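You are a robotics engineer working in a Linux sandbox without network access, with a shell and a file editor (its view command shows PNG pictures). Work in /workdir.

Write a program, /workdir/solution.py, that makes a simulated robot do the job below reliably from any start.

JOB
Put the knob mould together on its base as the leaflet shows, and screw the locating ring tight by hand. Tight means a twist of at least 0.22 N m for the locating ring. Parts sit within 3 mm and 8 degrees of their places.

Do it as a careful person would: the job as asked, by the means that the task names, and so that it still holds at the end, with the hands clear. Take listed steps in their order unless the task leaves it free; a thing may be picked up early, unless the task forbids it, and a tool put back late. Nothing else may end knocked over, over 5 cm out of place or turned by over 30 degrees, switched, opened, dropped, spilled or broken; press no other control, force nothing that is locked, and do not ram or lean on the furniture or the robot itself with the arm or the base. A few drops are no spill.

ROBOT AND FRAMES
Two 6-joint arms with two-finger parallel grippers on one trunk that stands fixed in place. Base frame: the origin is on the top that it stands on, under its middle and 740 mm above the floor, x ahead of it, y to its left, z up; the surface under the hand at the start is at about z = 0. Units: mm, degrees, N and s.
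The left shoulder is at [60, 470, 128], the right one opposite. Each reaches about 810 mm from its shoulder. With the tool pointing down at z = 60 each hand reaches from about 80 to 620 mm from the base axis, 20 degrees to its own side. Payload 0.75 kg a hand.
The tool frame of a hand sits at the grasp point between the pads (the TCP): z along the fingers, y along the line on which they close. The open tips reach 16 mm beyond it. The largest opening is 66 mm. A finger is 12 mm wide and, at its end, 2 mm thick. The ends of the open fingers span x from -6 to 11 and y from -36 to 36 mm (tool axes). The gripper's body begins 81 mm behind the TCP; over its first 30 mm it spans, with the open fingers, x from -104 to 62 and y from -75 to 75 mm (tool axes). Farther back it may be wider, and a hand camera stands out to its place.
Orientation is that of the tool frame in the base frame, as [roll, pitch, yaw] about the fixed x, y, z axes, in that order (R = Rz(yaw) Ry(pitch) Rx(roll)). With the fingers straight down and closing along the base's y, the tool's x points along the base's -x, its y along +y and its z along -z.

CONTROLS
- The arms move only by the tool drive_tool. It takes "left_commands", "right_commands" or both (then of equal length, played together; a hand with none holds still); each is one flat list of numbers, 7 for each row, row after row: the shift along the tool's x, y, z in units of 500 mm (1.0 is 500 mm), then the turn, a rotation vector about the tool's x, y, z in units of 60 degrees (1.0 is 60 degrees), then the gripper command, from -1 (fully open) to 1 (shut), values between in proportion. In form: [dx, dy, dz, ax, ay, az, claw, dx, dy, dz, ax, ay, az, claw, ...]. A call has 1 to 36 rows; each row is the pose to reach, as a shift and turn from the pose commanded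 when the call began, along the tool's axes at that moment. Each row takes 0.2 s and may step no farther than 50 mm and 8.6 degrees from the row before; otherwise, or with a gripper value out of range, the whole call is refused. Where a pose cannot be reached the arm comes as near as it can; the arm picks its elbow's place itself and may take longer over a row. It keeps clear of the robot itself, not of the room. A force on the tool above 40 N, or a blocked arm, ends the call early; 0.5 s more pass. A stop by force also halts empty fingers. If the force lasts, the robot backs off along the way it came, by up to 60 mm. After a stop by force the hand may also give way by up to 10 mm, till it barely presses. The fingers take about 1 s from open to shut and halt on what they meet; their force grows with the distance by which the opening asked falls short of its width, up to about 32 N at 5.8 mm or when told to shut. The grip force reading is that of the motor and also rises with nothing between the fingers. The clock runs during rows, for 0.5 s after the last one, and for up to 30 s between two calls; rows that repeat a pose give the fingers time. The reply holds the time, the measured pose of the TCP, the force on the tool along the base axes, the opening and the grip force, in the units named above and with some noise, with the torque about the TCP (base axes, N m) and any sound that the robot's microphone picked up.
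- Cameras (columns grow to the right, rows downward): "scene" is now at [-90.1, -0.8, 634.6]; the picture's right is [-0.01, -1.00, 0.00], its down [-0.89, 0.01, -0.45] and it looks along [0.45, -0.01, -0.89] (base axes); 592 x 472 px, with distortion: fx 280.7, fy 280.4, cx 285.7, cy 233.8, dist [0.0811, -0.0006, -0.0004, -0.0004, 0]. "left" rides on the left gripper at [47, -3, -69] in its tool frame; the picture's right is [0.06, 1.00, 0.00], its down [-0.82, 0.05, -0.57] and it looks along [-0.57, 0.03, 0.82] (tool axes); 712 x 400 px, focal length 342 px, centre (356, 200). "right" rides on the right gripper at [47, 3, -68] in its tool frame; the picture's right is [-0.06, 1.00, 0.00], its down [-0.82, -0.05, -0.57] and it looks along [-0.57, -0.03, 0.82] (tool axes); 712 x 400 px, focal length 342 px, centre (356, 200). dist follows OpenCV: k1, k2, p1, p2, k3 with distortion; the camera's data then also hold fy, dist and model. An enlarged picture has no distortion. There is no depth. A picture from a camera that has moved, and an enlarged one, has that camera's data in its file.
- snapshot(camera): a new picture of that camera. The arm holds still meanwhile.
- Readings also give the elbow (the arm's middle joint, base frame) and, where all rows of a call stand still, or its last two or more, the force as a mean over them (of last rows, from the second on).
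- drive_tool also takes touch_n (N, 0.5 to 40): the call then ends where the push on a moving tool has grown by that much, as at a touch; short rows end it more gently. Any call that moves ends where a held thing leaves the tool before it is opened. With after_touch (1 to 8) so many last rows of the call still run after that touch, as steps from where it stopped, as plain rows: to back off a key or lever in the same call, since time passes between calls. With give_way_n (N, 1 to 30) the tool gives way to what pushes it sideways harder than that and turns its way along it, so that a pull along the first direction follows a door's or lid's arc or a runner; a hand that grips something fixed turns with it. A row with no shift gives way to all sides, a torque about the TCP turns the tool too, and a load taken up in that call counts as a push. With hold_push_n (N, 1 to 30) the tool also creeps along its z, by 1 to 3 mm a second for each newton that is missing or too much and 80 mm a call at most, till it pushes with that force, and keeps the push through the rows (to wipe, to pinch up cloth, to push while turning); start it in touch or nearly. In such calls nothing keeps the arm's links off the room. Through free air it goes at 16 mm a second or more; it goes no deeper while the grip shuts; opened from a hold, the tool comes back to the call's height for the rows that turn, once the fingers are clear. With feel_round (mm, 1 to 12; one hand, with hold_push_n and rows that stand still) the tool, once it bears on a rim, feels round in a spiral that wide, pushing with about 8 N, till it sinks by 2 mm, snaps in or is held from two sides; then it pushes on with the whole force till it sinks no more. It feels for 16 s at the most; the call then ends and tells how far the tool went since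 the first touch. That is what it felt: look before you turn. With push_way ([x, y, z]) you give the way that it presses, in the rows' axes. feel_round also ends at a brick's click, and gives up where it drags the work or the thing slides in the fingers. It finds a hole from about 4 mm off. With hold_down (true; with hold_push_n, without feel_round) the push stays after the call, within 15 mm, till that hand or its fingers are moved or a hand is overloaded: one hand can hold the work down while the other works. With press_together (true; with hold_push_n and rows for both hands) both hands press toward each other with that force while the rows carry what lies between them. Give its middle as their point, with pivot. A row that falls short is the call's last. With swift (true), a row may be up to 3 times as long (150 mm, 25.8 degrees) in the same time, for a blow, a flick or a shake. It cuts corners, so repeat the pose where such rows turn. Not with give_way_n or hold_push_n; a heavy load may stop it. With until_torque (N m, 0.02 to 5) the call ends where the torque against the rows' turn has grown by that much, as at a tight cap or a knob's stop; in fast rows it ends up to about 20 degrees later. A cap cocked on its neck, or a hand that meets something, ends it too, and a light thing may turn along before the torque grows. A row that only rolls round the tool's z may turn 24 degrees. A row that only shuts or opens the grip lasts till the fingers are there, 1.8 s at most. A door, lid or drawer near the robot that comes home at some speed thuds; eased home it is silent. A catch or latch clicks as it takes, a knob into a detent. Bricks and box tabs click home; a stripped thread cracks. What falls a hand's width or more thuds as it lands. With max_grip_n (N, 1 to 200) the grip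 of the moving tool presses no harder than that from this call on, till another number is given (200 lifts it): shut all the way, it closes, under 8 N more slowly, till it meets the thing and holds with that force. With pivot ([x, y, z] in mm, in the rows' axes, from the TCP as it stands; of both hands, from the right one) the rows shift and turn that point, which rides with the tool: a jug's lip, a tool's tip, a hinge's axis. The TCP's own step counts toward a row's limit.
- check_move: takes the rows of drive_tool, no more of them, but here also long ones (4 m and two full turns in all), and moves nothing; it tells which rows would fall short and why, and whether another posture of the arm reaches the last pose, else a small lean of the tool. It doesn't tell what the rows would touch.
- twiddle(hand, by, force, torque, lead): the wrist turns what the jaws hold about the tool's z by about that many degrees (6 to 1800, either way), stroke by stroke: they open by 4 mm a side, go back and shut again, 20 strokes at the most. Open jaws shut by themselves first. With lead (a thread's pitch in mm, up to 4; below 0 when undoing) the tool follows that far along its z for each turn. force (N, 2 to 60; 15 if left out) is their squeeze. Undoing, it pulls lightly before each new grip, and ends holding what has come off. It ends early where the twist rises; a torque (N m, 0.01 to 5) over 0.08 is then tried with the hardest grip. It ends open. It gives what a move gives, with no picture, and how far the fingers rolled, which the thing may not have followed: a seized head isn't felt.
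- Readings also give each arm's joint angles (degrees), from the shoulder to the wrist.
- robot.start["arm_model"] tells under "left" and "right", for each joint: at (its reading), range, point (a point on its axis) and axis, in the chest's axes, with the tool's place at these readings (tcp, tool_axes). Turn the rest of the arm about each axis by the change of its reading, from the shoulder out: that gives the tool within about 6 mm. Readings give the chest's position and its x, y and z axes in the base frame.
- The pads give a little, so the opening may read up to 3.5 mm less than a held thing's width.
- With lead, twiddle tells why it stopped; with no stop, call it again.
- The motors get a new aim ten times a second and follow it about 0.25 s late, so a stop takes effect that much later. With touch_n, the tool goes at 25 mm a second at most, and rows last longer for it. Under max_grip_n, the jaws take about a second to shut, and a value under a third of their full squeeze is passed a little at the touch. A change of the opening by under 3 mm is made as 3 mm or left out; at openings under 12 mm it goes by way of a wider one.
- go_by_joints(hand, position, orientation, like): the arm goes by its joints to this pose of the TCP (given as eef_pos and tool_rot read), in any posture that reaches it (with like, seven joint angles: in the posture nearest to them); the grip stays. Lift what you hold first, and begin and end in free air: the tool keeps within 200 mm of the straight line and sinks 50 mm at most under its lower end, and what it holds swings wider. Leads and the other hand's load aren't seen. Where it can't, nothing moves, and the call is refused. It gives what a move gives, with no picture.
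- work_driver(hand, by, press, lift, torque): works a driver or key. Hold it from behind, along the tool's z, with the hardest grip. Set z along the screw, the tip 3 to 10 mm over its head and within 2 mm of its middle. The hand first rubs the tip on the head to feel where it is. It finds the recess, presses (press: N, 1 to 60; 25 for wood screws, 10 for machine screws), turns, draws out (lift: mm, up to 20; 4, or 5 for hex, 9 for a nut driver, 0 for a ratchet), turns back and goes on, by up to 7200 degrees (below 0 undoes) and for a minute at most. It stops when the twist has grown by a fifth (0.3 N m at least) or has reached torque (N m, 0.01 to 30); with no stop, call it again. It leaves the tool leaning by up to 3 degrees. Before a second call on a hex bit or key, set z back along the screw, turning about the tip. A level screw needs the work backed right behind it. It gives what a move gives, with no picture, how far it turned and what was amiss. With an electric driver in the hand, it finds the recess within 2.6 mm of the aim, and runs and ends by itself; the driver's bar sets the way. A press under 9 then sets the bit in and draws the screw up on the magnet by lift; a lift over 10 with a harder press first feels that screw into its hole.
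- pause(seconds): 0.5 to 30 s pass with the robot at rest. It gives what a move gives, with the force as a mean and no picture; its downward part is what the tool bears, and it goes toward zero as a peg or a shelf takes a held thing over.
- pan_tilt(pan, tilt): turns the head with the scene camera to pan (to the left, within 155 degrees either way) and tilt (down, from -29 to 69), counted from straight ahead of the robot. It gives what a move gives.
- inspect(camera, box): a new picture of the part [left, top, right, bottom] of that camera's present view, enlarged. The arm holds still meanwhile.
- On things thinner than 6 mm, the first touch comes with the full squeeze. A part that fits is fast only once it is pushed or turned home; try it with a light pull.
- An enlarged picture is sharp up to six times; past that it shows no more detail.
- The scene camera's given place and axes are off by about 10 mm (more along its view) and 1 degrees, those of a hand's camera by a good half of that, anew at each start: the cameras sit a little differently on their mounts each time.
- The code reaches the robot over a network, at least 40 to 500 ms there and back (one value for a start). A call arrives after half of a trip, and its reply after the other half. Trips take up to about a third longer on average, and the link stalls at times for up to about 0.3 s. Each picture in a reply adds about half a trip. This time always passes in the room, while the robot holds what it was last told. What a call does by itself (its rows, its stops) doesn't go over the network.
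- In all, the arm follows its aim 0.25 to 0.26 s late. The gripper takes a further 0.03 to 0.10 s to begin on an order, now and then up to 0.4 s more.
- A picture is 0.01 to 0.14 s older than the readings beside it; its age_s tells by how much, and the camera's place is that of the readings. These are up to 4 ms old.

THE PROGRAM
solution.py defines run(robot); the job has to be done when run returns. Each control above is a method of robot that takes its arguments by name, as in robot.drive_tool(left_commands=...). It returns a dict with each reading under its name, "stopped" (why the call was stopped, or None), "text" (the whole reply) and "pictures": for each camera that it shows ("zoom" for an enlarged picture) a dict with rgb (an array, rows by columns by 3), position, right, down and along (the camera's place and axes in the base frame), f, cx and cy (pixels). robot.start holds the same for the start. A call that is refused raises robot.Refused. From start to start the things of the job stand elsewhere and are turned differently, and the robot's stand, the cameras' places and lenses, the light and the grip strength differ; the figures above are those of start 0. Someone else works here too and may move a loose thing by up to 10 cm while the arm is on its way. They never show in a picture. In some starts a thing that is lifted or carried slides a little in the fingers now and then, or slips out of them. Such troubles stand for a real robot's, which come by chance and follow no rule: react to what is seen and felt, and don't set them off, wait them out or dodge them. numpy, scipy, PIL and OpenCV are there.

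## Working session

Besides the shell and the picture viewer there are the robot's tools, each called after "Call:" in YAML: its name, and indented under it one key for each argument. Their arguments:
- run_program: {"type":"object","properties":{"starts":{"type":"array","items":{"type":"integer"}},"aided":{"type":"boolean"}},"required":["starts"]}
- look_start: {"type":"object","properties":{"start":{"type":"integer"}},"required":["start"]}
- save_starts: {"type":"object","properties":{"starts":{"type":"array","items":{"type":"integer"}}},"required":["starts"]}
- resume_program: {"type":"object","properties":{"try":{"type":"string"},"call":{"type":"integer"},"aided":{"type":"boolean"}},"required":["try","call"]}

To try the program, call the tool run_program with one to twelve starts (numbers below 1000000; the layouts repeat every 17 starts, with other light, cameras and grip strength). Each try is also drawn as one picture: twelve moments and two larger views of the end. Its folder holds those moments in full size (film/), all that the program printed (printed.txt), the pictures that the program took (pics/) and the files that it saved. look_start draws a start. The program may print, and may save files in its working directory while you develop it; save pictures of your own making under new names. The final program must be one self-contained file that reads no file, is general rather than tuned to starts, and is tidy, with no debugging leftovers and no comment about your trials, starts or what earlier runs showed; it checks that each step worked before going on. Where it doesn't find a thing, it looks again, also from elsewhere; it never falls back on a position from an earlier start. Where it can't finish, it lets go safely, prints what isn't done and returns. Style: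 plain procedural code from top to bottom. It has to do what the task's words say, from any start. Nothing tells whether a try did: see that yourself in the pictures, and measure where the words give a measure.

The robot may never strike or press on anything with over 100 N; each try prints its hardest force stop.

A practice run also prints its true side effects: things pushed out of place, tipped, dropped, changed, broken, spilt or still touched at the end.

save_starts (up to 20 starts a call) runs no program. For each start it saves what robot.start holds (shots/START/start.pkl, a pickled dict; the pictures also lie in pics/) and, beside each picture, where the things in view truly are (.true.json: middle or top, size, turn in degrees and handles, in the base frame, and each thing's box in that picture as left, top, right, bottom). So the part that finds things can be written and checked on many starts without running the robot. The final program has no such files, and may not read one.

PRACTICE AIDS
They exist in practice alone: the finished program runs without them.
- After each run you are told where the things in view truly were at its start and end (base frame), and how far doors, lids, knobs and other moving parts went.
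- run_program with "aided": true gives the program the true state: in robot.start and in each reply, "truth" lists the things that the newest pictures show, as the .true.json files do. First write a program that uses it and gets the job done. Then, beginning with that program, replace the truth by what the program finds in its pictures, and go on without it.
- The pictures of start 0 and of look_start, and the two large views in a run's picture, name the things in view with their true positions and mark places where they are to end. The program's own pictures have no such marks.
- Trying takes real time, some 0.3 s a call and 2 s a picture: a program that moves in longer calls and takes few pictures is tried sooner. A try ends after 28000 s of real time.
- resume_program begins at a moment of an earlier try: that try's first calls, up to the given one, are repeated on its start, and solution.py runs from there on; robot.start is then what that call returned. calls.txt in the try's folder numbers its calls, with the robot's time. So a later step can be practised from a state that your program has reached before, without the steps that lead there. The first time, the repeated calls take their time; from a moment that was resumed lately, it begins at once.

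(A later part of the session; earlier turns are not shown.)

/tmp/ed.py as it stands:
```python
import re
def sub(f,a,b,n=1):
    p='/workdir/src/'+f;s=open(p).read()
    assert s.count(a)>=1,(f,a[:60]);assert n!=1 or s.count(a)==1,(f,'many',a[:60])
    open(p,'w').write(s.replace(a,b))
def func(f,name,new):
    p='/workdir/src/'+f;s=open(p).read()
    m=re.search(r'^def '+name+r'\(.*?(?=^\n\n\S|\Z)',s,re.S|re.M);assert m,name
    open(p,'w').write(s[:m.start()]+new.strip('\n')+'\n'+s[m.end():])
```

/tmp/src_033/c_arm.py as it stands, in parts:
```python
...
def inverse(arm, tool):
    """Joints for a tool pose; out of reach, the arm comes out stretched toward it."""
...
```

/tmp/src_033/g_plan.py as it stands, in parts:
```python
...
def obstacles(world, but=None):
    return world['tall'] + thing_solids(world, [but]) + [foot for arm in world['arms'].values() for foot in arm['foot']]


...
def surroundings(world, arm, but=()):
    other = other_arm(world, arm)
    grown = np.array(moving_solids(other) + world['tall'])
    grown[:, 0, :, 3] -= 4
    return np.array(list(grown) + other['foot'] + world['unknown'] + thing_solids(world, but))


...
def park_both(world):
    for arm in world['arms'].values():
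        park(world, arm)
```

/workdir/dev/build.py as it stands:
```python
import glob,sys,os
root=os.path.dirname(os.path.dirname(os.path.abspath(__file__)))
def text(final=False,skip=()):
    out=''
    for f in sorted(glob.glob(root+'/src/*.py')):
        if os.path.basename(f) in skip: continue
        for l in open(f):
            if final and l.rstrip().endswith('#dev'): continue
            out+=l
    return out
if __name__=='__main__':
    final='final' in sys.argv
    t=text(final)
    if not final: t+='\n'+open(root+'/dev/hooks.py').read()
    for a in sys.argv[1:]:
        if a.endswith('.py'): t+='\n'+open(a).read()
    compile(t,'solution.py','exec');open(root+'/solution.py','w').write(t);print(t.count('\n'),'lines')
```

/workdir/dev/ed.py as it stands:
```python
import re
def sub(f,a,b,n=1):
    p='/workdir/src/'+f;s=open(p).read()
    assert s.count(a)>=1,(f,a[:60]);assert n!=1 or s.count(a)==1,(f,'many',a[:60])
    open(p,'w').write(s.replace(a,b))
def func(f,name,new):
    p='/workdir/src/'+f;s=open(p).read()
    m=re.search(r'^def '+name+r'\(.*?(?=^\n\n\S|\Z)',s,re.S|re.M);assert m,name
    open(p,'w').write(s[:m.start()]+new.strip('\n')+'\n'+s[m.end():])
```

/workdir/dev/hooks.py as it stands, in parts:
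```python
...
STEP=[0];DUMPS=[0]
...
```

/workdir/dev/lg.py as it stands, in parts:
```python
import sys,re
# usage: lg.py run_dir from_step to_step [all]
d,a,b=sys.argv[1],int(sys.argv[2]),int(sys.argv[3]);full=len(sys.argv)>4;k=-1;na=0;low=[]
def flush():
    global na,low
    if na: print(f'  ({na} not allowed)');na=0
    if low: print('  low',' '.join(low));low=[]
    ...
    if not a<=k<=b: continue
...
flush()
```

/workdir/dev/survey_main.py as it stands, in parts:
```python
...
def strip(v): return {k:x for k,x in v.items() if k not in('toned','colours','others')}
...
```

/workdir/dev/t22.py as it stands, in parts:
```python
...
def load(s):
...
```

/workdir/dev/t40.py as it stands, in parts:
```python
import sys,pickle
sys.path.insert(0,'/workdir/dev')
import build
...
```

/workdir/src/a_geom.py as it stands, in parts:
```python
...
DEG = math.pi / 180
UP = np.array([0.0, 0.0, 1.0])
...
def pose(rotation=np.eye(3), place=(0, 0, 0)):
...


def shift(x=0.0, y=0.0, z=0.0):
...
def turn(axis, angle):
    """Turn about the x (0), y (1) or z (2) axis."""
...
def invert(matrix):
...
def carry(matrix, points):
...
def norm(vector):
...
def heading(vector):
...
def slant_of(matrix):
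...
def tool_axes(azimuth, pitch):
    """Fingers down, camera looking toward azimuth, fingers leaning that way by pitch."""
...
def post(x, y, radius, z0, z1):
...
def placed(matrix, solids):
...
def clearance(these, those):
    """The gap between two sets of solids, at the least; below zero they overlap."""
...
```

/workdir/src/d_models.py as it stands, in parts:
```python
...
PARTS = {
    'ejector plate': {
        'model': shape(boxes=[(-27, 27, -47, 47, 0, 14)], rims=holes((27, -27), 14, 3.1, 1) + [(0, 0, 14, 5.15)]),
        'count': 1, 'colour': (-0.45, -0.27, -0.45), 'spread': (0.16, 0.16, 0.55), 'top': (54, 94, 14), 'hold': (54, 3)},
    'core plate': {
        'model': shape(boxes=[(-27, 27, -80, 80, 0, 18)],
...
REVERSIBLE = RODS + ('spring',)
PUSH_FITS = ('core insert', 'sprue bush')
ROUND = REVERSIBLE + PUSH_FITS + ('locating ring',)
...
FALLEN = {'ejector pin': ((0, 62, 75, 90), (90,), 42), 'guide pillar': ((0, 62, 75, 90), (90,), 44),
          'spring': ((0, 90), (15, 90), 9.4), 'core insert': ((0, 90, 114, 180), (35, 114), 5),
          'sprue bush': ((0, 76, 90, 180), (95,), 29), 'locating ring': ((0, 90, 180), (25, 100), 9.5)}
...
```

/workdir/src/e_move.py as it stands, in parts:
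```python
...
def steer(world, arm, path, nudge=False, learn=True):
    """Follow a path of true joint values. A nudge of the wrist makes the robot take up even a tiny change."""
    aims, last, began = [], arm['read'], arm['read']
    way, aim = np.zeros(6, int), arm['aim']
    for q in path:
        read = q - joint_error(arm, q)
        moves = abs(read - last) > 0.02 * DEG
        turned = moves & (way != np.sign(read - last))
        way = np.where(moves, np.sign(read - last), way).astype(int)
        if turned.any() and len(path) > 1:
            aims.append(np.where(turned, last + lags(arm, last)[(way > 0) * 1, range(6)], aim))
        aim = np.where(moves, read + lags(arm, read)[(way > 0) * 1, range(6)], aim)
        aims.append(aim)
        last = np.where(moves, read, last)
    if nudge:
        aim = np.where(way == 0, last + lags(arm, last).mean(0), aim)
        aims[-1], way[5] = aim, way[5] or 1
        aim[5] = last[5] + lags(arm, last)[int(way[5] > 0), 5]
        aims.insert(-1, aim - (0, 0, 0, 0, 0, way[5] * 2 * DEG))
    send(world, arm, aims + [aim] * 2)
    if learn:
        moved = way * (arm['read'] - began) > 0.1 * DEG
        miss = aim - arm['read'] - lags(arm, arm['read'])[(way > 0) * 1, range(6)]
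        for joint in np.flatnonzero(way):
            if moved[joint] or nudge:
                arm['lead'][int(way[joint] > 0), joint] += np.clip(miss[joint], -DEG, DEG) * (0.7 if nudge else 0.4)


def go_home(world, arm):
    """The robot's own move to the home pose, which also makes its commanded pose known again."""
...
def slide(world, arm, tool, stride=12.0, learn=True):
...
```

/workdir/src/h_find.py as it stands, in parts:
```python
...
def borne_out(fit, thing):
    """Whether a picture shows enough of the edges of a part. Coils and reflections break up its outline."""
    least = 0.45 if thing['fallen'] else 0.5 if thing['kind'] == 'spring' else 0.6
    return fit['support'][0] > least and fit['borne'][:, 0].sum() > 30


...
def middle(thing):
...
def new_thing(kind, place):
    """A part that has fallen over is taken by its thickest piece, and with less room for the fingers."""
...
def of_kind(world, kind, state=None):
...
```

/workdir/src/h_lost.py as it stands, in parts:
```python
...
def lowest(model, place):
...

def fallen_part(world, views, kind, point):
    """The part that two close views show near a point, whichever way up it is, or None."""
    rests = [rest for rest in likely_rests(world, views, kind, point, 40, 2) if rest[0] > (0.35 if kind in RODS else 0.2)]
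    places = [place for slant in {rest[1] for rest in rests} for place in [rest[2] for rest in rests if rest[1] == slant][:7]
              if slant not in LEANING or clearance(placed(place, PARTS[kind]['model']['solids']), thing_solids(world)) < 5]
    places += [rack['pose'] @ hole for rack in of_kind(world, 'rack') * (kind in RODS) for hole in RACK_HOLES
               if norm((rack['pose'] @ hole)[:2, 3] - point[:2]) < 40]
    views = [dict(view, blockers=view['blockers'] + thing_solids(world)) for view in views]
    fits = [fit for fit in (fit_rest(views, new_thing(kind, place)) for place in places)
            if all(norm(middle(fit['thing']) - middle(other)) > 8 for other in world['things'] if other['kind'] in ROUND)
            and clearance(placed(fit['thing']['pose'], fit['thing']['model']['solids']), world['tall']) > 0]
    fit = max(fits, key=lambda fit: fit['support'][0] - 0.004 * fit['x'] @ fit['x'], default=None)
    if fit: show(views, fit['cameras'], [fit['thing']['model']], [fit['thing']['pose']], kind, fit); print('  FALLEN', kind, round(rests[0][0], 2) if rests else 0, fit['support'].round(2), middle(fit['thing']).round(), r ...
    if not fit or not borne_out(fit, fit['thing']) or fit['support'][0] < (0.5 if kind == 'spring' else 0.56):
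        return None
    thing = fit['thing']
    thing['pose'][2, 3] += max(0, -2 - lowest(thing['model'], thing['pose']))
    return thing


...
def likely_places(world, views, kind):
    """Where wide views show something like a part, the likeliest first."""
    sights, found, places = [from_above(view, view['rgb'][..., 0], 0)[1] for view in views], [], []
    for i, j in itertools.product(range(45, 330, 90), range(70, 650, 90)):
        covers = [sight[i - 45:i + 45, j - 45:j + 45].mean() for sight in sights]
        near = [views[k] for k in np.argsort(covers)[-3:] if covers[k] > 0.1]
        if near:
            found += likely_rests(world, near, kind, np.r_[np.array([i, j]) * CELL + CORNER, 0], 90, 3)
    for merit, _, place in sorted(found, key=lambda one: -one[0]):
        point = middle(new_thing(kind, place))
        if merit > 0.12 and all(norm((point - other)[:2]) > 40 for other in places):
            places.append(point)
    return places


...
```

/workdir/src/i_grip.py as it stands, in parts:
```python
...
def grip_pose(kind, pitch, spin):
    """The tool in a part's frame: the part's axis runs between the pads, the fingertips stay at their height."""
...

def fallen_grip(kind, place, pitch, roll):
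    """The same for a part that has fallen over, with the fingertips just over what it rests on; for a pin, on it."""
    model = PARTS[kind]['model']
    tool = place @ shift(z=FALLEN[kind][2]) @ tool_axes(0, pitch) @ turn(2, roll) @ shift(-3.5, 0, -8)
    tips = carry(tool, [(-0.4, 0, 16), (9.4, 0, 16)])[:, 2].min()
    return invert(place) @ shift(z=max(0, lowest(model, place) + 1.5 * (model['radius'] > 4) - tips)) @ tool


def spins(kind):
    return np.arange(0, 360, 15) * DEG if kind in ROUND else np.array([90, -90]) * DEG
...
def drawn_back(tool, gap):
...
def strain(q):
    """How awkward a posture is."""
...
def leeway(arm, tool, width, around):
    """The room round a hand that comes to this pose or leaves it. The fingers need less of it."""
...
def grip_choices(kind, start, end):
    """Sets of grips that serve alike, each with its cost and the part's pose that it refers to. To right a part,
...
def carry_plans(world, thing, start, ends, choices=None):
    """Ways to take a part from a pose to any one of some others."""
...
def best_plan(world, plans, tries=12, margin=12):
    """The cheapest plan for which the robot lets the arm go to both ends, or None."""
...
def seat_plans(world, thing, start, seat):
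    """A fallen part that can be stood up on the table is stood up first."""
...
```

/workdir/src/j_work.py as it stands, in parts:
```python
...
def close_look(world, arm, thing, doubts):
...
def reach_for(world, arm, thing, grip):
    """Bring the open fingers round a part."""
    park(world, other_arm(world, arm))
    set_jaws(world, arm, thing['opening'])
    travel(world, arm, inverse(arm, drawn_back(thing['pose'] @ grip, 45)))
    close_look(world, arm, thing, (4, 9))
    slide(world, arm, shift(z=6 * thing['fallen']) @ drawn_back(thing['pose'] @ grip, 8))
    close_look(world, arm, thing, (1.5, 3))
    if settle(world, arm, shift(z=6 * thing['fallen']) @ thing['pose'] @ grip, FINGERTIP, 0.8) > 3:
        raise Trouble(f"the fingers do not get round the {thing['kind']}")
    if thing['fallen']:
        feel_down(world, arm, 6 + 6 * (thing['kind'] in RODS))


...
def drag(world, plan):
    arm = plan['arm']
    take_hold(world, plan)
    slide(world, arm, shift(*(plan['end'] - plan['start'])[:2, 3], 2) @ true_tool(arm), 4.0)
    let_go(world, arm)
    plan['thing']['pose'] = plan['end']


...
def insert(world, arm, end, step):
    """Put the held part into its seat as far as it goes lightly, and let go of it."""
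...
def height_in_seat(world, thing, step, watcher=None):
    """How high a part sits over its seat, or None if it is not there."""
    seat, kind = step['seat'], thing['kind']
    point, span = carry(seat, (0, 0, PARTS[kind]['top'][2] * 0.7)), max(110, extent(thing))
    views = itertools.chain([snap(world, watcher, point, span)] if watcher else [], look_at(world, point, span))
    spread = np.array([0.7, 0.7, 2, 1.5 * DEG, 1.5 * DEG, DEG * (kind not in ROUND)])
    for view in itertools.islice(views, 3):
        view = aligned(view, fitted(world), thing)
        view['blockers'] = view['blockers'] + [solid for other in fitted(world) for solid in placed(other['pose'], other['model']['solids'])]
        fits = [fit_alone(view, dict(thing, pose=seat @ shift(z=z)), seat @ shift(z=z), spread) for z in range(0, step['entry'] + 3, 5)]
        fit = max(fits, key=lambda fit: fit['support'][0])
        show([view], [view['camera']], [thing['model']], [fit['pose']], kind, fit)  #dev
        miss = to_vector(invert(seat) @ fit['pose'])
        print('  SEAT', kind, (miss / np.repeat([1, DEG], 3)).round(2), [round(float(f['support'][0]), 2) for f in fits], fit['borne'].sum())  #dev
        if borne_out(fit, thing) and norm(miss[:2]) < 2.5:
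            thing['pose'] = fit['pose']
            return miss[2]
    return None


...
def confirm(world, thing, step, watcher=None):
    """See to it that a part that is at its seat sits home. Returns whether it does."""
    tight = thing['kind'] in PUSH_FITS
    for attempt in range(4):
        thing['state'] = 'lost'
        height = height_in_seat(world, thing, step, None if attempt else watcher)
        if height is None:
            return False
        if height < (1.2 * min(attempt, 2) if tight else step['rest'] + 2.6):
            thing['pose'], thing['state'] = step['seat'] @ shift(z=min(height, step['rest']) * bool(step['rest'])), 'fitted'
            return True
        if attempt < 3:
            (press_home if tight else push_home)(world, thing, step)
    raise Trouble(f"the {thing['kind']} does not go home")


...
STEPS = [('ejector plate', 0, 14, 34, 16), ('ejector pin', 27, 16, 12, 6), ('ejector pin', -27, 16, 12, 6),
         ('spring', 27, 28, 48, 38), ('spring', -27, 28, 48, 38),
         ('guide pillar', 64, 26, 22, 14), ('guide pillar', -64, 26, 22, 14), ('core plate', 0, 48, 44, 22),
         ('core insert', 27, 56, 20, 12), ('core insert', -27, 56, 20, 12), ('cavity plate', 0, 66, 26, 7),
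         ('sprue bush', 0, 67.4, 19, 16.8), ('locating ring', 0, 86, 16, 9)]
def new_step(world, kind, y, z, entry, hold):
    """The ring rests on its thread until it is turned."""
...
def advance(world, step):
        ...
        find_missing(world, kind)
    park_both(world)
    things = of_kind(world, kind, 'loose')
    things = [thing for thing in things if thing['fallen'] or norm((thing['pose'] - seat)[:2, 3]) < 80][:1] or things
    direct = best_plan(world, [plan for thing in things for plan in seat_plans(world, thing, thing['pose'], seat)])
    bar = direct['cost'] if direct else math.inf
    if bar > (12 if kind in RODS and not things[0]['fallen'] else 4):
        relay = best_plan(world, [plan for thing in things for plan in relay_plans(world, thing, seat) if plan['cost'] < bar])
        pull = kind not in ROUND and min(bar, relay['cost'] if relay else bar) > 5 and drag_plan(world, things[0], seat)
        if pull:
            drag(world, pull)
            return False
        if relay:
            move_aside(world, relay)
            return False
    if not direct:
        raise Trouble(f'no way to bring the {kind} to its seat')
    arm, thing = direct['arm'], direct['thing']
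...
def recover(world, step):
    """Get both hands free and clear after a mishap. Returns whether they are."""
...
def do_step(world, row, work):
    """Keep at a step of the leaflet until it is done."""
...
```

```bash
cd /workdir && cp -r src /tmp/src_034 && cat > /tmp/e1.py <<'E'
import sys;sys.path.insert(0,'/workdir/dev')
from ed import *
sub('e_move.py',"""* (0.7 if nudge else 0.4)
""","""* (0.7 if nudge else 0.4)
        if not arm['held']:  # a greater lag comes from touching something
            arm['lead'][:, :3] = np.clip(arm['lead'][:, :3], -0.5 * DEG, 0.5 * DEG)
""")
sub('j_work.py',"""    close_look(world, arm, thing, (4, 9))
    slide(world, arm, shift(z=6 * thing['fallen']) @ drawn_back(thing['pose'] @ grip, 8))
""","""    close_look(world, arm, thing, (4, 9))
    for gap in (32, 8):
        slide(world, arm, shift(z=6 * thing['fallen']) @ drawn_back(thing['pose'] @ grip, gap))
""")
sub('j_work.py',"if borne_out(fit, thing) and norm(miss[:2]) < 2.5:","if borne_out(fit, thing) and norm(miss[:2]) < 2.5 and miss[2] > -4:")
sub('h_find.py',"least = 0.45 if thing['fallen']","least = 0.4 if thing['fallen']")
sub('h_lost.py',"and clearance(placed(fit['thing']['pose'], fit['thing']['model']['solids']), world['tall']) > 0]",
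 "and out_in_the_open(world, middle(fit['thing']))]")
sub('h_lost.py',"(0.5 if kind == 'spring' else 0.56)","(0.5 if kind in REVERSIBLE else 0.56)")
sub('h_lost.py',"if merit > 0.12 and all(","if merit > 0.12 and out_in_the_open(world, point) and all(")
sub('h_lost.py',"def fallen_part(","""def out_in_the_open(world, point):
    \"\"\"Whether a loose part can be at that point: ahead of the robot, and not well inside it or a leaflet.\"\"\"
    feet = [foot for arm in world['arms'].values() for foot in arm['foot']]
    return point[0] > -20 and clearance([post(*point[:2], 1, point[2], point[2] + 1)], world['tall'] + feet) > -10


def fallen_part(""")
func('i_grip.py','fallen_grip','''
def fallen_grip(kind, place, pitch, roll):
    """The same for a part that has fallen over, with the fingertips just over what it rests on; for a pin, on it."""
    model = PARTS[kind]['model']
    tool = place @ shift(z=FALLEN[kind][2]) @ tool_axes(0, pitch) @ turn(2, roll) @ shift(-3.5, 0, -8)
    tips = carry(tool, [(x, y * (model['radius'] + 4), 16) for x in (-0.4, 9.4) for y in (-1, 1)])[:, 2].min()
    way = UP - tool[:3, 1] * tool[2, 1]
    return invert(place) @ shift(*way / way[2] * max(0, lowest(model, place) + 1.5 * (model['radius'] > 4) - tips)) @ tool
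''')
func('i_grip.py','drag_plan','''
def drag_choices(kind, start):
    """Grips that serve to drag a part: a plate near one end; a lying part with the hand leaning round it."""
    if kind not in ROUND:
        return [(abs(pitch - 10) / 60 + abs(along) + abs(lean) / 20, start,
                 [shift(0, along * PARTS[kind]['top'][1], abs(lean) / 3) @ turn(1, lean * DEG) @ grip_pose(kind, pitch * DEG, spin)])
                for along in (0.25, -0.25, 0.37, -0.37) for lean in (0, 7, -7) for pitch in range(-35, 50, 15) for spin in spins(kind)]
    slant = slant_of(start)
    if not 45 * DEG < slant < 170 * DEG:
        return grip_choices(kind, start, start)
    level = shift(*start[:3, 3]) @ turn(2, heading(start[:, 2])) @ turn(1, slant)
    return [(abs(pitch) / 30 + abs(lean) / 10, level,
             [turn(2, lean * DEG) @ fallen_grip(kind, level @ turn(2, lean * DEG), slant + pitch * DEG, roll)])
            for pitch in range(-45, 46, 15) for lean in (0, 14, -14, 22, -22, 30, -30) for roll in (0, math.pi)]


def handy(world, thing, place, seat):
    """Whether a part could well be taken from that pose."""
    if thing['kind'] not in ROUND:
        return best_plan(world, [plan for plan in seat_plans(world, thing, place, seat) if plan['cost'] < 3], 2)
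    return clearance(placed(place, thing['model']['solids']), obstacles(world, thing)) > 35 \\
        and 250 < min(norm((place[:3, 3] - arm['shoulder'])[:2]) for arm in world['arms'].values()) < 560


def drag_plan(world, thing, seat):
    """A way to draw a part over the table to where there is room for the hand."""
    start, around, choices = thing['pose'], obstacles(world, thing), drag_choices(thing['kind'], thing['pose'])
    for distance, angle in itertools.product((50, 80, 110, 150, 200), np.arange(0, 360, 15) * DEG):
        way = [shift(gone * math.cos(angle), gone * math.sin(angle)) for gone in range(0, distance + 1, 10)]
        gaps = [clearance(placed(move @ start, thing['model']['solids']), around) for move in way]
        if min(gaps[1:]) > min(gaps[0] - 1, 8) and (way[-1] @ start)[0, 3] > 60 and handy(world, thing, way[-3] @ start, seat):
            plans = [plan for choice in choices for plan in carry_plans(world, thing, start, [way[-1] @ choice[1]], [choice])]
            return best_plan(world, plans, len(plans)) or best_plan(world, plans, len(plans), 1)
    return None
''')
sub('j_work.py',"""        pull = kind not in ROUND and min(bar, relay['cost'] if relay else bar) > 5 and drag_plan(world, things[0], seat)
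""","""        pull = min(bar, relay['cost'] if relay else bar) > (20 if kind in ROUND else 5) and drag_plan(world, things[0], seat)
""")
sub('j_work.py',"""    plan['thing']['pose'] = plan['end']
""","""    plan['thing'].update(pose=plan['end'], state='lost' if plan['thing']['fallen'] else 'loose')
""")
E
python /tmp/e1.py && cat dev/lib.py | head -20; cat > dev/t42.py <<'E'
import sys,pickle,glob,time
sys.path.insert(0,'/workdir/dev')
import build
exec(build.text()+open('/workdir/dev/hooks.py').read())
np.set_printoptions(precision=1,suppress=True,linewidth=170)
allowed=lambda *a:True
for name,stepk in [a.split(':') for a in sys.argv[1:]]:
    f=sorted(glob.glob(f'runs/034_start{name}/w_{int(stepk):02d}_trouble*'),key=lambda f:int(f.split('_')[-1][:-4]))[-1]
    k,w=pickle.load(open(f,'rb'))
    for a in w['arms'].values(): a['q']=a['home'];a['width']=60
    step=new_step(w,*STEPS[k]);t=[t for t in of_kind(w,step['kind'],'loose') if t['fallen']][0]
    t0=time.time();p=drag_plan(w,t,step['seat'])
    print(name,step['kind'],middle(t),round(slant_of(t['pose'])/DEG),round(heading(t['pose'][:,2])/DEG),'gap',round(clearance(placed(t['pose'],t['model']['solids']),obstacles(w,t)),1),end=' ')
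    if p: T=p['start']@p['grip'];print(p['arm']['name'],round(p['cost'],1),'to',(p['end']-p['start'])[:2,3],'z',T[:3,2].round(2).tolist(),'y',T[2,1].round(2),'axis in tool',carry(invert(T)@p['start'],(0,0,FALLEN[t['kind']][2])),round(time.time()-t0),'s')
    else: print('NONE',round(time.time()-t0))
E
python dev/t42.py 51:9 55:6 55:11 58:11 60:1 60:5 61:6 61:12
```

```text
import os,sys,glob,pickle,time
os.environ['OPENBLAS_NUM_THREADS']='1'
_root=os.path.dirname(os.path.dirname(os.path.abspath(__file__)))
for _f in sorted(glob.glob(_root+'/src/*.py')): exec(compile(open(_f).read(),_f,'exec'))
exec(open(_root+'/dev/hooks.py').read())
from mont import mont
np.set_printoptions(precision=2,suppress=True,linewidth=170)
def scanlog(s): return pickle.load(open(glob.glob(f'{_root}/runs/01[01]_start{s}/log.pkl')[0],'rb'))
def scanworld(s):
    L=scanlog(s);world={'arms':{n:new_arm(L[0],n) for n in('left','right')},'sights':[]};views=[]
    for d in L[1:]:
        take_readings(world,d['reply']);views.append(as_view(world,world['arms'][d['side']],d['pic']))
    for arm in world['arms'].values(): fit_mount(arm,[v for v in views if v['arm'] is arm])
    for v in views: place_view(v)
    return world,views
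51 core insert [438.  -53.6  13.4] 90 -114 gap 2.3 left 11.3 to [-28.5 106.3] z [0.34, -0.43, -0.84] y -0.5 axis in tool [ 2.   0.  13.6] 0 s
55 guide pillar [459.4 -28.1   6.4] 91 101 gap 3.9 NONE 0
55 sprue bush [340.6 -56.7  10.8] 88 145 gap -10.8 NONE 0
58 sprue bush [ 269.1 -257.7   11.8] 90 -87 gap 3.4 right 8.7 to [-56.6  56.6] z [0.5, 0.03, -0.87] y -0.5 axis in tool [ 3.5 -0.  13.7] 0 s
60 ejector pin [492.4  -6.4   1. ] 90 97 gap 2.3 right 8.6 to [-77.3 -20.7] z [0.37, 0.05, -0.93] y -0.37 axis in tool [ 3.5  0.  15.6] 0 s
60 guide pillar [490.5  46.4   7.7] 92 84 gap 5.0 left 5.7 to [-55.   95.3] z [0.5, -0.04, -0.87] y 0.5 axis in tool [ 3.5  0.  15.8] 0 s
61 guide pillar [ 450.2 -175.2    5.3] 90 90 gap 3.2 right 15.9 to [ -38.8 -144.9] z [0.37, 0.0, -0.93] y -0.37 axis in tool [ 3.5 -0.  15.1] 0 s
61 locating ring [403.3  20.2   8.8] 180 109 gap 31.9 left 8.1 to [-12.9  48.3] z [-0.0, -0.05, -1.0] y -0.0 axis in tool [3.5 0.  8.2] 1 s
```

```bash
cd /workdir && mv dev/mont.py dev/mfit.py && grep -ho "mont([^)]*)" dev/*.py | sort | uniq -c | sort -rn | head -5; cat > dev/mont.py <<'E'
import cv2,numpy as np
def mont(ims,cols=3,path='/tmp/m.jpg',w=534):
    ims=[cv2.imread(i) if isinstance(i,str) else i for i in ims]
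    ims=[cv2.resize(i,(w,int(w*400/712))) for i in ims]
    while len(ims)%cols: ims.append(ims[0]*0)
    cv2.imwrite(path,np.vstack([np.hstack(ims[k:k+cols]) for k in range(0,len(ims),cols)]))
E
grep -n "fit[0-9]* sprue" runs/034_start55/out.txt | tail -2 | cut -c1-50; python - <<'E'
import sys,pickle,glob,time
sys.path.insert(0,'/workdir/dev')
import build
exec(build.text()+open('/workdir/dev/hooks.py').read())
np.set_printoptions(precision=1,suppress=True,linewidth=170)
k,w=pickle.load(open('/workdir/runs/034_start55/w_06_trouble_1839.pkl','rb'))
for a in w['arms'].values(): a['q']=a['home'];a['width']=60
t=[t for t in of_kind(w,'guide pillar','loose') if t['fallen']][0]
print([(x['kind'],x['pose'][:2,3]) for x in w['things'] if x['state']!='fitted' or x['kind']=='base'])
for c,place,(g,) in drag_choices(t['kind'],t['pose']):
    T=place@g
    if T[0,2]>0.2:
      for arm in w['arms'].values():
        s=strain(inverse(arm,T))
        if s<9: print(arm['name'],T[:3,2].round(2).tolist(),round(s,1),round(leeway(arm,T,t['opening'],surroundings(w,arm,[t])),1),end='; ')
E
```

```text
      2 mont(ims,'/tmp/m1.png',2,scale=0.8)
      2 mont(ims,'/tmp/a.png',2)
      1 mont(ims[:6],'/tmp/a.png',2)
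      1 mont(ims,'/tmp/a.png',6,lab)
      1 mont(ims,'/tmp/a.png',4,None,0.65)
259:  fit136 sprue bush sup [0.24] n [31 37] x [-0
264:  fit137 sprue bush sup [0.58] n [96 80] x [ 0
[('base', array([286.9,   8.7])), ('core plate', array([426.3, 166.3])), ('cavity plate', array([459.9, 345.1])), ('core insert', array([362.7, -66.2])), ('core insert', array([191.4,   5.1])), ('sprue bush', array([ 413.5, -178.9])), ('locating ring', array([ 265.6, -247.6])), ('rack', array([ 348.6, -258.2])), ('guide pillar', array([467.1, -67. ]))]
left [0.31, -0.66, -0.69] 1.5 -27.5; left [0.31, -0.66, -0.69] 1.3 -6.5; left [0.3, -0.45, -0.84] 0.5 2.1; left [0.3, -0.45, -0.84] 0.0 3.2; left [0.42, -0.43, -0.8] 0.6 3.7; left [0.42, -0.43, -0.8] 0.0 11.6; left [0.53, -0.4, -0.75] 0.3 7.1; left [0.28, -0.21, -0.94] 1.1 3.4; left [0.28, -0.21, -0.94] 0.7 3.2; right [0.28, -0.21, -0.94] 4.5 -228.7; left [0.41, -0.18, -0.9] 1.5 11.3; right [0.41, -0.18, -0.9] 1.5 11.3; left [0.41, -0.18, -0.9] 0.4 11.7; right [0.41, -0.18, -0.9] 1.7 11.7; right [0.53, -0.16, -0.84] 0.7 13.8; left [0.53, -0.16, -0.84] 0.3 14.3; right [0.53, -0.16, -0.84] 1.1 14.3; right [0.24, 0.05, -0.97] 0.5 -6.4; right [0.24, 0.05, -0.97] 0.8 -7.9; right [0.37, 0.07, -0.93] 0.1 10.1; right [0.37, 0.07, -0.93] 0.6 8.8; right [0.49, 0.1, -0.87] 0.2 12.3; right [0.49, 0.1, -0.87] 0.8 12.8; right [0.3, 0.32, -0.9] 0.1 -2.2; right [0.3, 0.32, -0.9] 0.4 -5.3; right [0.42, 0.35, -0.84] 0.1 12.8; right [0.42, 0.35, -0.84] 0.5 10.2; right [0.22, 0.55, -0.8] 0.5 -17.4; right [0.22, 0.55, -0.8] 0.5 -21.7; right [0.32, 0.58, -0.75] 1.0 -3.4; right [0.32, 0.58, -0.75] 1.0 -13.2; right [0.2, 0.76, -0.61] 2.4 -22.3; right [0.2, 0.76, -0.61] 2.0 -41.1; 
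```

```bash
cd /workdir && python dev/mfit.py 034_start55:137 && cat > /tmp/e2.py <<'E'
import sys;sys.path.insert(0,'/workdir/dev')
from ed import *
import re
s=open('/workdir/src/i_grip.py').read()
s=s[:s.index('def handy(')]+'''def drag_plan(world, thing, seat):
    """A way to draw a part over the table to where there is room for the hand."""
    kind, start, around = thing['kind'], thing['pose'], obstacles(world, thing)
    ways, choices = [], drag_choices(kind, start)
    for distance, angle in itertools.product((30,) * (kind in ROUND) + (50, 80, 110, 150), np.arange(0, 360, 30) * DEG):
        way = [shift(gone * math.cos(angle), gone * math.sin(angle)) for gone in range(0, distance + 1, 10)]
        gaps = [clearance(placed(move @ start, thing['model']['solids']), around) for move in way]
        end = (way[-1] @ start)[:3, 3]
        reach = min(norm(end - arm['shoulder']) for arm in world['arms'].values())
        if min(gaps[1:]) > min(gaps[0] - 1, 8) and end[0] > 60:
            ways.append((distance + (kind in ROUND) * (2 * max(0, reach - 550) - 5 * min(gaps[-1], 45)), way))
    for _, way in sorted(ways, key=lambda one: one[0]):
        if kind in ROUND or best_plan(world, [plan for plan in seat_plans(world, thing, way[-3] @ start, seat) if plan['cost'] < 3], 2):
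            plans = [plan for choice in choices for plan in carry_plans(world, thing, start, [way[-1] @ choice[1]], [choice])]
            return best_plan(world, plans, len(plans)) or best_plan(world, plans, len(plans), 1)
    return None
'''
open('/workdir/src/i_grip.py','w').write(s)
E
python /tmp/e2.py; python dev/t42.py 51:9 55:6 55:11 58:11 60:1 60:5 61:6 61:12
```

```text
51 core insert [438.  -53.6  13.4] 90 -114 gap 2.3 NONE 0
55 guide pillar [459.4 -28.1   6.4] 91 101 gap 3.9 right 5.1 to [-43.3 -25. ] z [0.37, 0.07, -0.93] y 0.37 axis in tool [ 3.5 -0.  14.8] 0 s
55 sprue bush [340.6 -56.7  10.8] 88 145 gap -10.8 NONE 0
58 sprue bush [ 269.1 -257.7   11.8] 90 -87 gap 3.4 right 8.5 to [-43.3  25. ] z [0.5, -0.23, -0.84] y -0.5 axis in tool [ 1.8  0.  14.2] 0 s
60 ejector pin [492.4  -6.4   1. ] 90 97 gap 2.3 right 8.6 to [-69.3 -40. ] z [0.37, 0.05, -0.93] y -0.37 axis in tool [ 3.5  0.  15.6] 0 s
60 guide pillar [490.5  46.4   7.7] 92 84 gap 5.0 left 5.7 to [-55.   95.3] z [0.5, -0.04, -0.87] y 0.5 axis in tool [ 3.5  0.  15.8] 0 s
61 guide pillar [ 450.2 -175.2    5.3] 90 90 gap 3.2 right 8.7 to [-30.   0.] z [0.37, 0.0, -0.93] y -0.37 axis in tool [ 3.5 -0.  15.1] 0 s
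61 locating ring [403.3  20.2   8.8] 180 109 gap 31.9 left 5.3 to [ 0. 30.] z [-0.0, -0.05, -1.0] y -0.0 axis in tool [3.5 0.  8.2] 1 s
```

View /tmp/m.jpg

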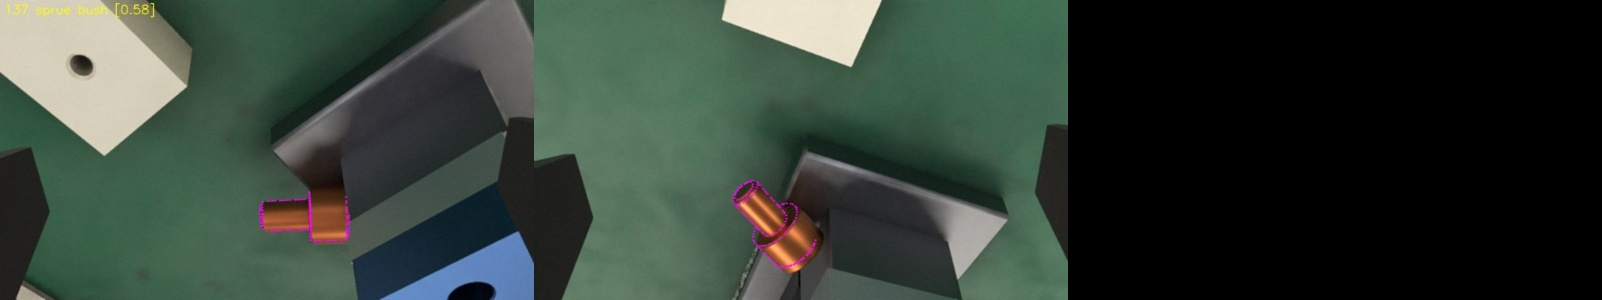

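```bash
cd /workdir && cat > /tmp/e3.py <<'E'
import sys;sys.path.insert(0,'/workdir/dev')
from ed import *
s=open('/workdir/src/i_grip.py').read()
s=s[:s.index('def drag_plan(')]+'''def drag_moves(world, thing, seat):
    """Shifts over the table that bring a part to where there is room for the hand, the best first."""
    kind, start, around = thing['kind'], thing['pose'], obstacles(world, thing)
    ways = []
    for distance, angle in itertools.product((30,) * (kind in ROUND) + (50, 80, 110, 150), np.arange(0, 360, 30) * DEG):
        way = [shift(gone * math.cos(angle), gone * math.sin(angle)) for gone in range(0, distance + 1, 10)]
        gaps = [clearance(placed(move @ start, thing['model']['solids']), around) for move in way]
        end = (way[-1] @ start)[:3, 3]
        reach = min(norm(end - arm['shoulder']) for arm in world['arms'].values())
        if min(gaps[1:]) > min(gaps[0] - 1, 8) and end[0] > 60:
            ways.append((distance + (kind in ROUND) * (2 * max(0, reach - 550) - 5 * min(gaps[-1], 45)), way))
    for _, way in sorted(ways, key=lambda one: one[0]):
        if kind in ROUND or best_plan(world, [plan for plan in seat_plans(world, thing, way[-3] @ start, seat) if plan['cost'] < 3], 2):
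            yield way[-1]


def drag_plan(world, thing, seat):
    choices = drag_choices(thing['kind'], thing['pose'])
    for move in itertools.islice(drag_moves(world, thing, seat), 8 if thing['kind'] in ROUND else 2):
        plans = [plan for choice in choices for plan in carry_plans(world, thing, thing['pose'], [move @ choice[1]], [choice])]
        plan = best_plan(world, plans, len(plans)) or best_plan(world, plans, len(plans), 1)
        if plan:
            return plan
    return None
'''
open('/workdir/src/i_grip.py','w').write(s)
E
python /tmp/e3.py; python dev/t42.py 51:9 55:6 | cut -c1-140; python dev/lg.py 034_start54 2 2 | grep -v "MOULD\|dumped" | grep -A14 "285 -90" | cut -c1-130| head -40; python dev/lg.py 034_start57 9 9 | grep -v "MOULD\|dumped" | head -12;python dev/lg.py 034_start59 2 2 all| grep -v "MOULD\|dumped" | head -24
```

```text
51 core insert [438.  -53.6  13.4] 90 -114 gap 2.3 left 12.3 to [-55.  -95.3] z [0.34, -0.43, -0.84] y 0.5 axis in tool [ 5.1  0.  14.1] 1 s
55 guide pillar [459.4 -28.1   6.4] 91 101 gap 3.9 right 5.1 to [-43.3 -25. ] z [0.37, 0.07, -0.93] y 0.37 axis in tool [ 3.5 -0.  14.8] 0 s
  FALLEN ejector pin 0.71 [0.6] [285 -90 4] 93 114
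PLAN ejector pin right 7.1 [275 -68 2] [175 30 3] [66 -44 73 -17 78 -42] [77 -33 51 -1 91 -3]
  feel 3 [-0 0 0] 23
  grip [0.73, 0.71] [2 0.1 -0.2 -0.4 1.4 0.2]
  grip [0.79, 0.67] [2.1 0.3 0 0.2 0.3 0.1]
STEP FAILED the ejector pin could not be fitted
STEP 9 core insert 2194 fit 152 cpu 430
PLAN core insert right 1.2 [322 -147 -0] [210 -20 0] [52 -67 107 -5 31 11] [71 -59 94 2 35 -6]
  grip [0.98, 0.99] [-0.1 0.1 -0.6 0 0.2 -0 ]
DROPPED at [321 -143 132]
Trying again: the core insert is not between the fingers.
  FALLEN core insert 0.62 [0.95] [320 -134 7] 0 40
PLAN core insert left 3.7 [320 -134 0] [292 236 56] [-75 -28 46 37 48 -64] [-58 -56 84 20 97 -152]
  grip [0.87, 0.87] [-0.3 0.6 -0.3 0.7 -0.2 0 ]
Trying again: the other hand finds no place to watch the core insert from.
  grip [0.87, 0.87] [-0 -0.2 -0 -0.4 0.1 0 ]
  grip [0.84, 0.84] [-0.2 0 -0.4 -0.3 0.3 0 ]
PLAN core insert right 1.3 [326 -134 3] [210 -20 0] [53 -66 104 -5 32 12] [71 -59 94 2 35 -6]
STEP 2 ejector pin 438 fit 29 cpu 60
PLAN ejector pin right 0.7 [348 -205 4] [284 -66 16] [42 -69 103 1 46 -3] [59 -58 84 6 56 -34]
  grip [0.8, 0.89, 0.46, 0.58, 0.57] [-0.5 -0.8 1.1 -0.1 -0.5 -0 ]
   >> heard: thud
DROPPED at [296 -81 133]
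Trying again: the ejector pin is not between the fingers.
  fit032 ejector pin sup [0.1] n [8] x [1.2 -0.6 0.3 0.5 1.5 0 ]
  SEAT ejector pin [0.83 -0.39 0.5 0.75 2.28 0 ] 0.1
  fit033 ejector pin sup [0.29] n [30] x [-1.2 0.8 1.6 -1.5 2.1 0 ]
  SEAT ejector pin [-0.85 0.59 13.11 -2.18 3.12 -0 ] 0.29
  fit034 ejector pin sup [0.14] n [11] x [-0.2 -0.4 -0.6 -1.1 -1.3 0 ]
  SEAT ejector pin [-0.13 -0.26 -1.26 -1.68 -2 -0 ] 0.14
  FALLEN ejector pin 0.73 [0.85] [388 -95 2] 88 137
PLAN ejector pin right 4.2 [371 -79 3] [165 -110 3] [48 -43 67 -2 66 -88] [72 -66 106 -2 53 -27]
  fit037 ejector pin sup [0.31] n [43] x [0.3 0.4 -0.5 -0 -0 -1.1]
  fit038 ejector pin sup [0.53] n [58] x [0.2 0.3 -0.4 0 0 -0.1]
  fit039 ejector pin sup [0.65] n [97] x [-0.8 -0.1 -0.9 0.2 0.2 0.2]
  feel 3 [0.4 0.5 -2.3] 8
  feel 6 [0.5 0.7 -2.3] 9
  grip [0.75, 0.81] [-0 -1.2 -1 -0.7 3 -0.2]
  fit041 ejector pin sup [0.66] n [37] x [0.6 -1.7 0.1 0.7 -0.5 -1.7]
  grip [0.66, 0.71] [-0.9 -0.4 0.8 -1.8 1.3 0.5]
  low -7:(3.4,0,-1.7)12N
  FALLEN ejector pin 0.79 [0.73] [169 -134 2] 90 97
```

```bash
cd /workdir && grep -n " 52[3-6]\.[0-9] s" runs/034_start60/calls.txt | tail -4; python - <<'E'
import pickle
k,w=pickle.load(open('/workdir/runs/034_start60/w_01_trouble_525.pkl','rb'));print(w['clock'])
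E
echo /workdir/runs/034_start60/w_01_trouble_525.pkl > dev/resume.txt
cat > dev/step_main.py <<'E'
def run(robot):
    np.set_printoptions(precision=2,suppress=True,linewidth=170)
    sys.stdout=open('out.txt','w',buffering=1)
    try:
        k,world=pickle.load(open(open('/workdir/dev/resume.txt').read().strip(),'rb'));world['robot']=robot
        STEP[0]=k;print('STEP',k)
        recover(world,new_step(world,*STEPS[k]))
        do_step(world,STEPS[k],advance)
        park_both(world)
        print('DONE')
    except Exception as e: traceback.print_exc(file=sys.stdout);print('FAILED',e)
E
python dev/build.py dev/step_main.py
```

```text
338:338 524.0 s drive_tool
339:339 524.9 s go_by_joints
524.9
2300 lines
```

Call:
resume_program:
  try: "034_start60"
  call: 339

```text
start 60: the program ran to its end; ended at 728 s after 131 calls; force stops 0; side effects: none; picture: runs/035_start60/film.png
truly, at the start (base frame, mm): ejector plate middle [149.0, 294.0, 7.0], turned -134.0 degrees; core plate middle [255.0, 270.0, 9.0], turned 89.0 degrees; cavity plate middle [482.0, 292.0, 14.0], turned -160.0 degrees; ejector pin middle [355.0, -205.0, 34.0], turned -90.0 degrees; guide pillar middle [355.0, -355.0, 37.0], turned -90.0 degrees; return spring middle [509.0, -363.0, 10.0], turned 175.0 degrees; core insert middle [160.0, -38.0, 10.0], turned 171.0 degrees; ejector pin middle [355.0, -255.0, 34.0], turned -90.0 degrees; guide pillar middle [355.0, -405.0, 37.0], turned -90.0 degrees; return spring middle [262.0, -183.0, 10.0], turned 0.0 degrees; core insert middle [352.0, -482.0, 10.0], turned -30.0 degrees; sprue bush middle [194.0, -338.0, 18.0], turned -84.0 degrees; locating ring middle [404.0, -292.0, 10.0], turned 139.0 degrees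; mould base middle [290.0, -40.0, 24.0], turned -90.0 degrees; mould leaflet middle [595.0, -32.0, 133.0], turned -91.0 degrees
truly, at the end (base frame, mm): ejector plate middle [290.0, -40.0, 21.0], turned 91.0 degrees; core plate middle [255.0, 270.0, 9.0], turned 89.0 degrees; cavity plate middle [482.0, 292.0, 14.0], turned -160.0 degrees; ejector pin middle [289.0, -13.0, 46.0], turned -111.0 degrees; guide pillar middle [355.0, -355.0, 37.0], turned -90.0 degrees; return spring middle [509.0, -363.0, 10.0], turned 175.0 degrees; core insert middle [160.0, -38.0, 10.0], turned 171.0 degrees; ejector pin middle [355.0, -255.0, 34.0], turned -90.0 degrees; guide pillar middle [355.0, -405.0, 37.0], turned -90.0 degrees; return spring middle [262.0, -183.0, 10.0], turned 0.0 degrees; core insert middle [352.0, -482.0, 10.0], turned -30.0 degrees; sprue bush middle [194.0, -338.0, 18.0], turned -84.0 degrees; locating ring middle [404.0, -292.0, 10.0], turned 139.0 degrees; blue test plug middle [224.0, 586.0, 6.0], turned 0.0 degrees; red test plug middle [272.0, 586.0, 6.0], turned 0.0 degrees; brown test plug middle [320.0, 586.0, 6.0], turned 0.0 degrees
```

```bash
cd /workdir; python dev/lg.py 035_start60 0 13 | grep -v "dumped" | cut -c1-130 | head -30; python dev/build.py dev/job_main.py
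```

```text
STEP 1
PLAN ejector pin right 8.6 [497 -42 1] [428 -82 1] [53 -22 30 -17 67 -40] [56 -40 64 -21 53 -30]
  feel 3 [-0.3 0.5 -1.8] 0
  feel 6 [0 0.6 -2 ] 4
  FALLEN ejector pin 0.79 [0.7] [441 -45 3] 90 96
PLAN ejector pin left 4.2 [445 -81 3] [289 -13 16] [-47 -33 55 -32 42 56] [-46 -30 49 -52 89 -66]
  feel 3 [0.1 -0.7 -2.1] 3
  feel 6 [0.1 -0.5 -2.7] 6
  grip [0.89, 0.88] [-1.2 1 0.9 1.3 0.2 0.1]
  SEAT ejector pin [0.27 -0.05 3.27 -0.75 -0.47 0 ] 0.87
PLAN ejector pin right 0.2 [289 -13 19] [289 -13 16] [62 -49 69 4 62 -30] [62 -49 70 5 61 -31]
  feel 3 [0.8 -0.7 -1.6] 3
  feel 6 [0.3 -0.3 -4.1] 3
  feel 9 [-0.8 -0 -7.7] 4
  feel 12 [-0.6 0.7 -10.4] 0
  SEAT ejector pin [-0.36 -0.11 -0.1 0.69 -0.35 -0 ] 0.9
DONE
2308 lines
```

```bash
cd /workdir && cat > /tmp/e4.py <<'E'
import sys;sys.path.insert(0,'/workdir/dev')
from ed import *
sub('j_work.py',"""    tight = thing['kind'] in PUSH_FITS
    for attempt in range(4):""","""    tight = thing['kind'] in PUSH_FITS
    thing.update(new_thing(thing['kind'], step['seat']), pose=thing['pose'])
    for attempt in range(4):""")
E
python /tmp/e4.py; python dev/build.py dev/job_main.py
```

```text
2309 lines
```

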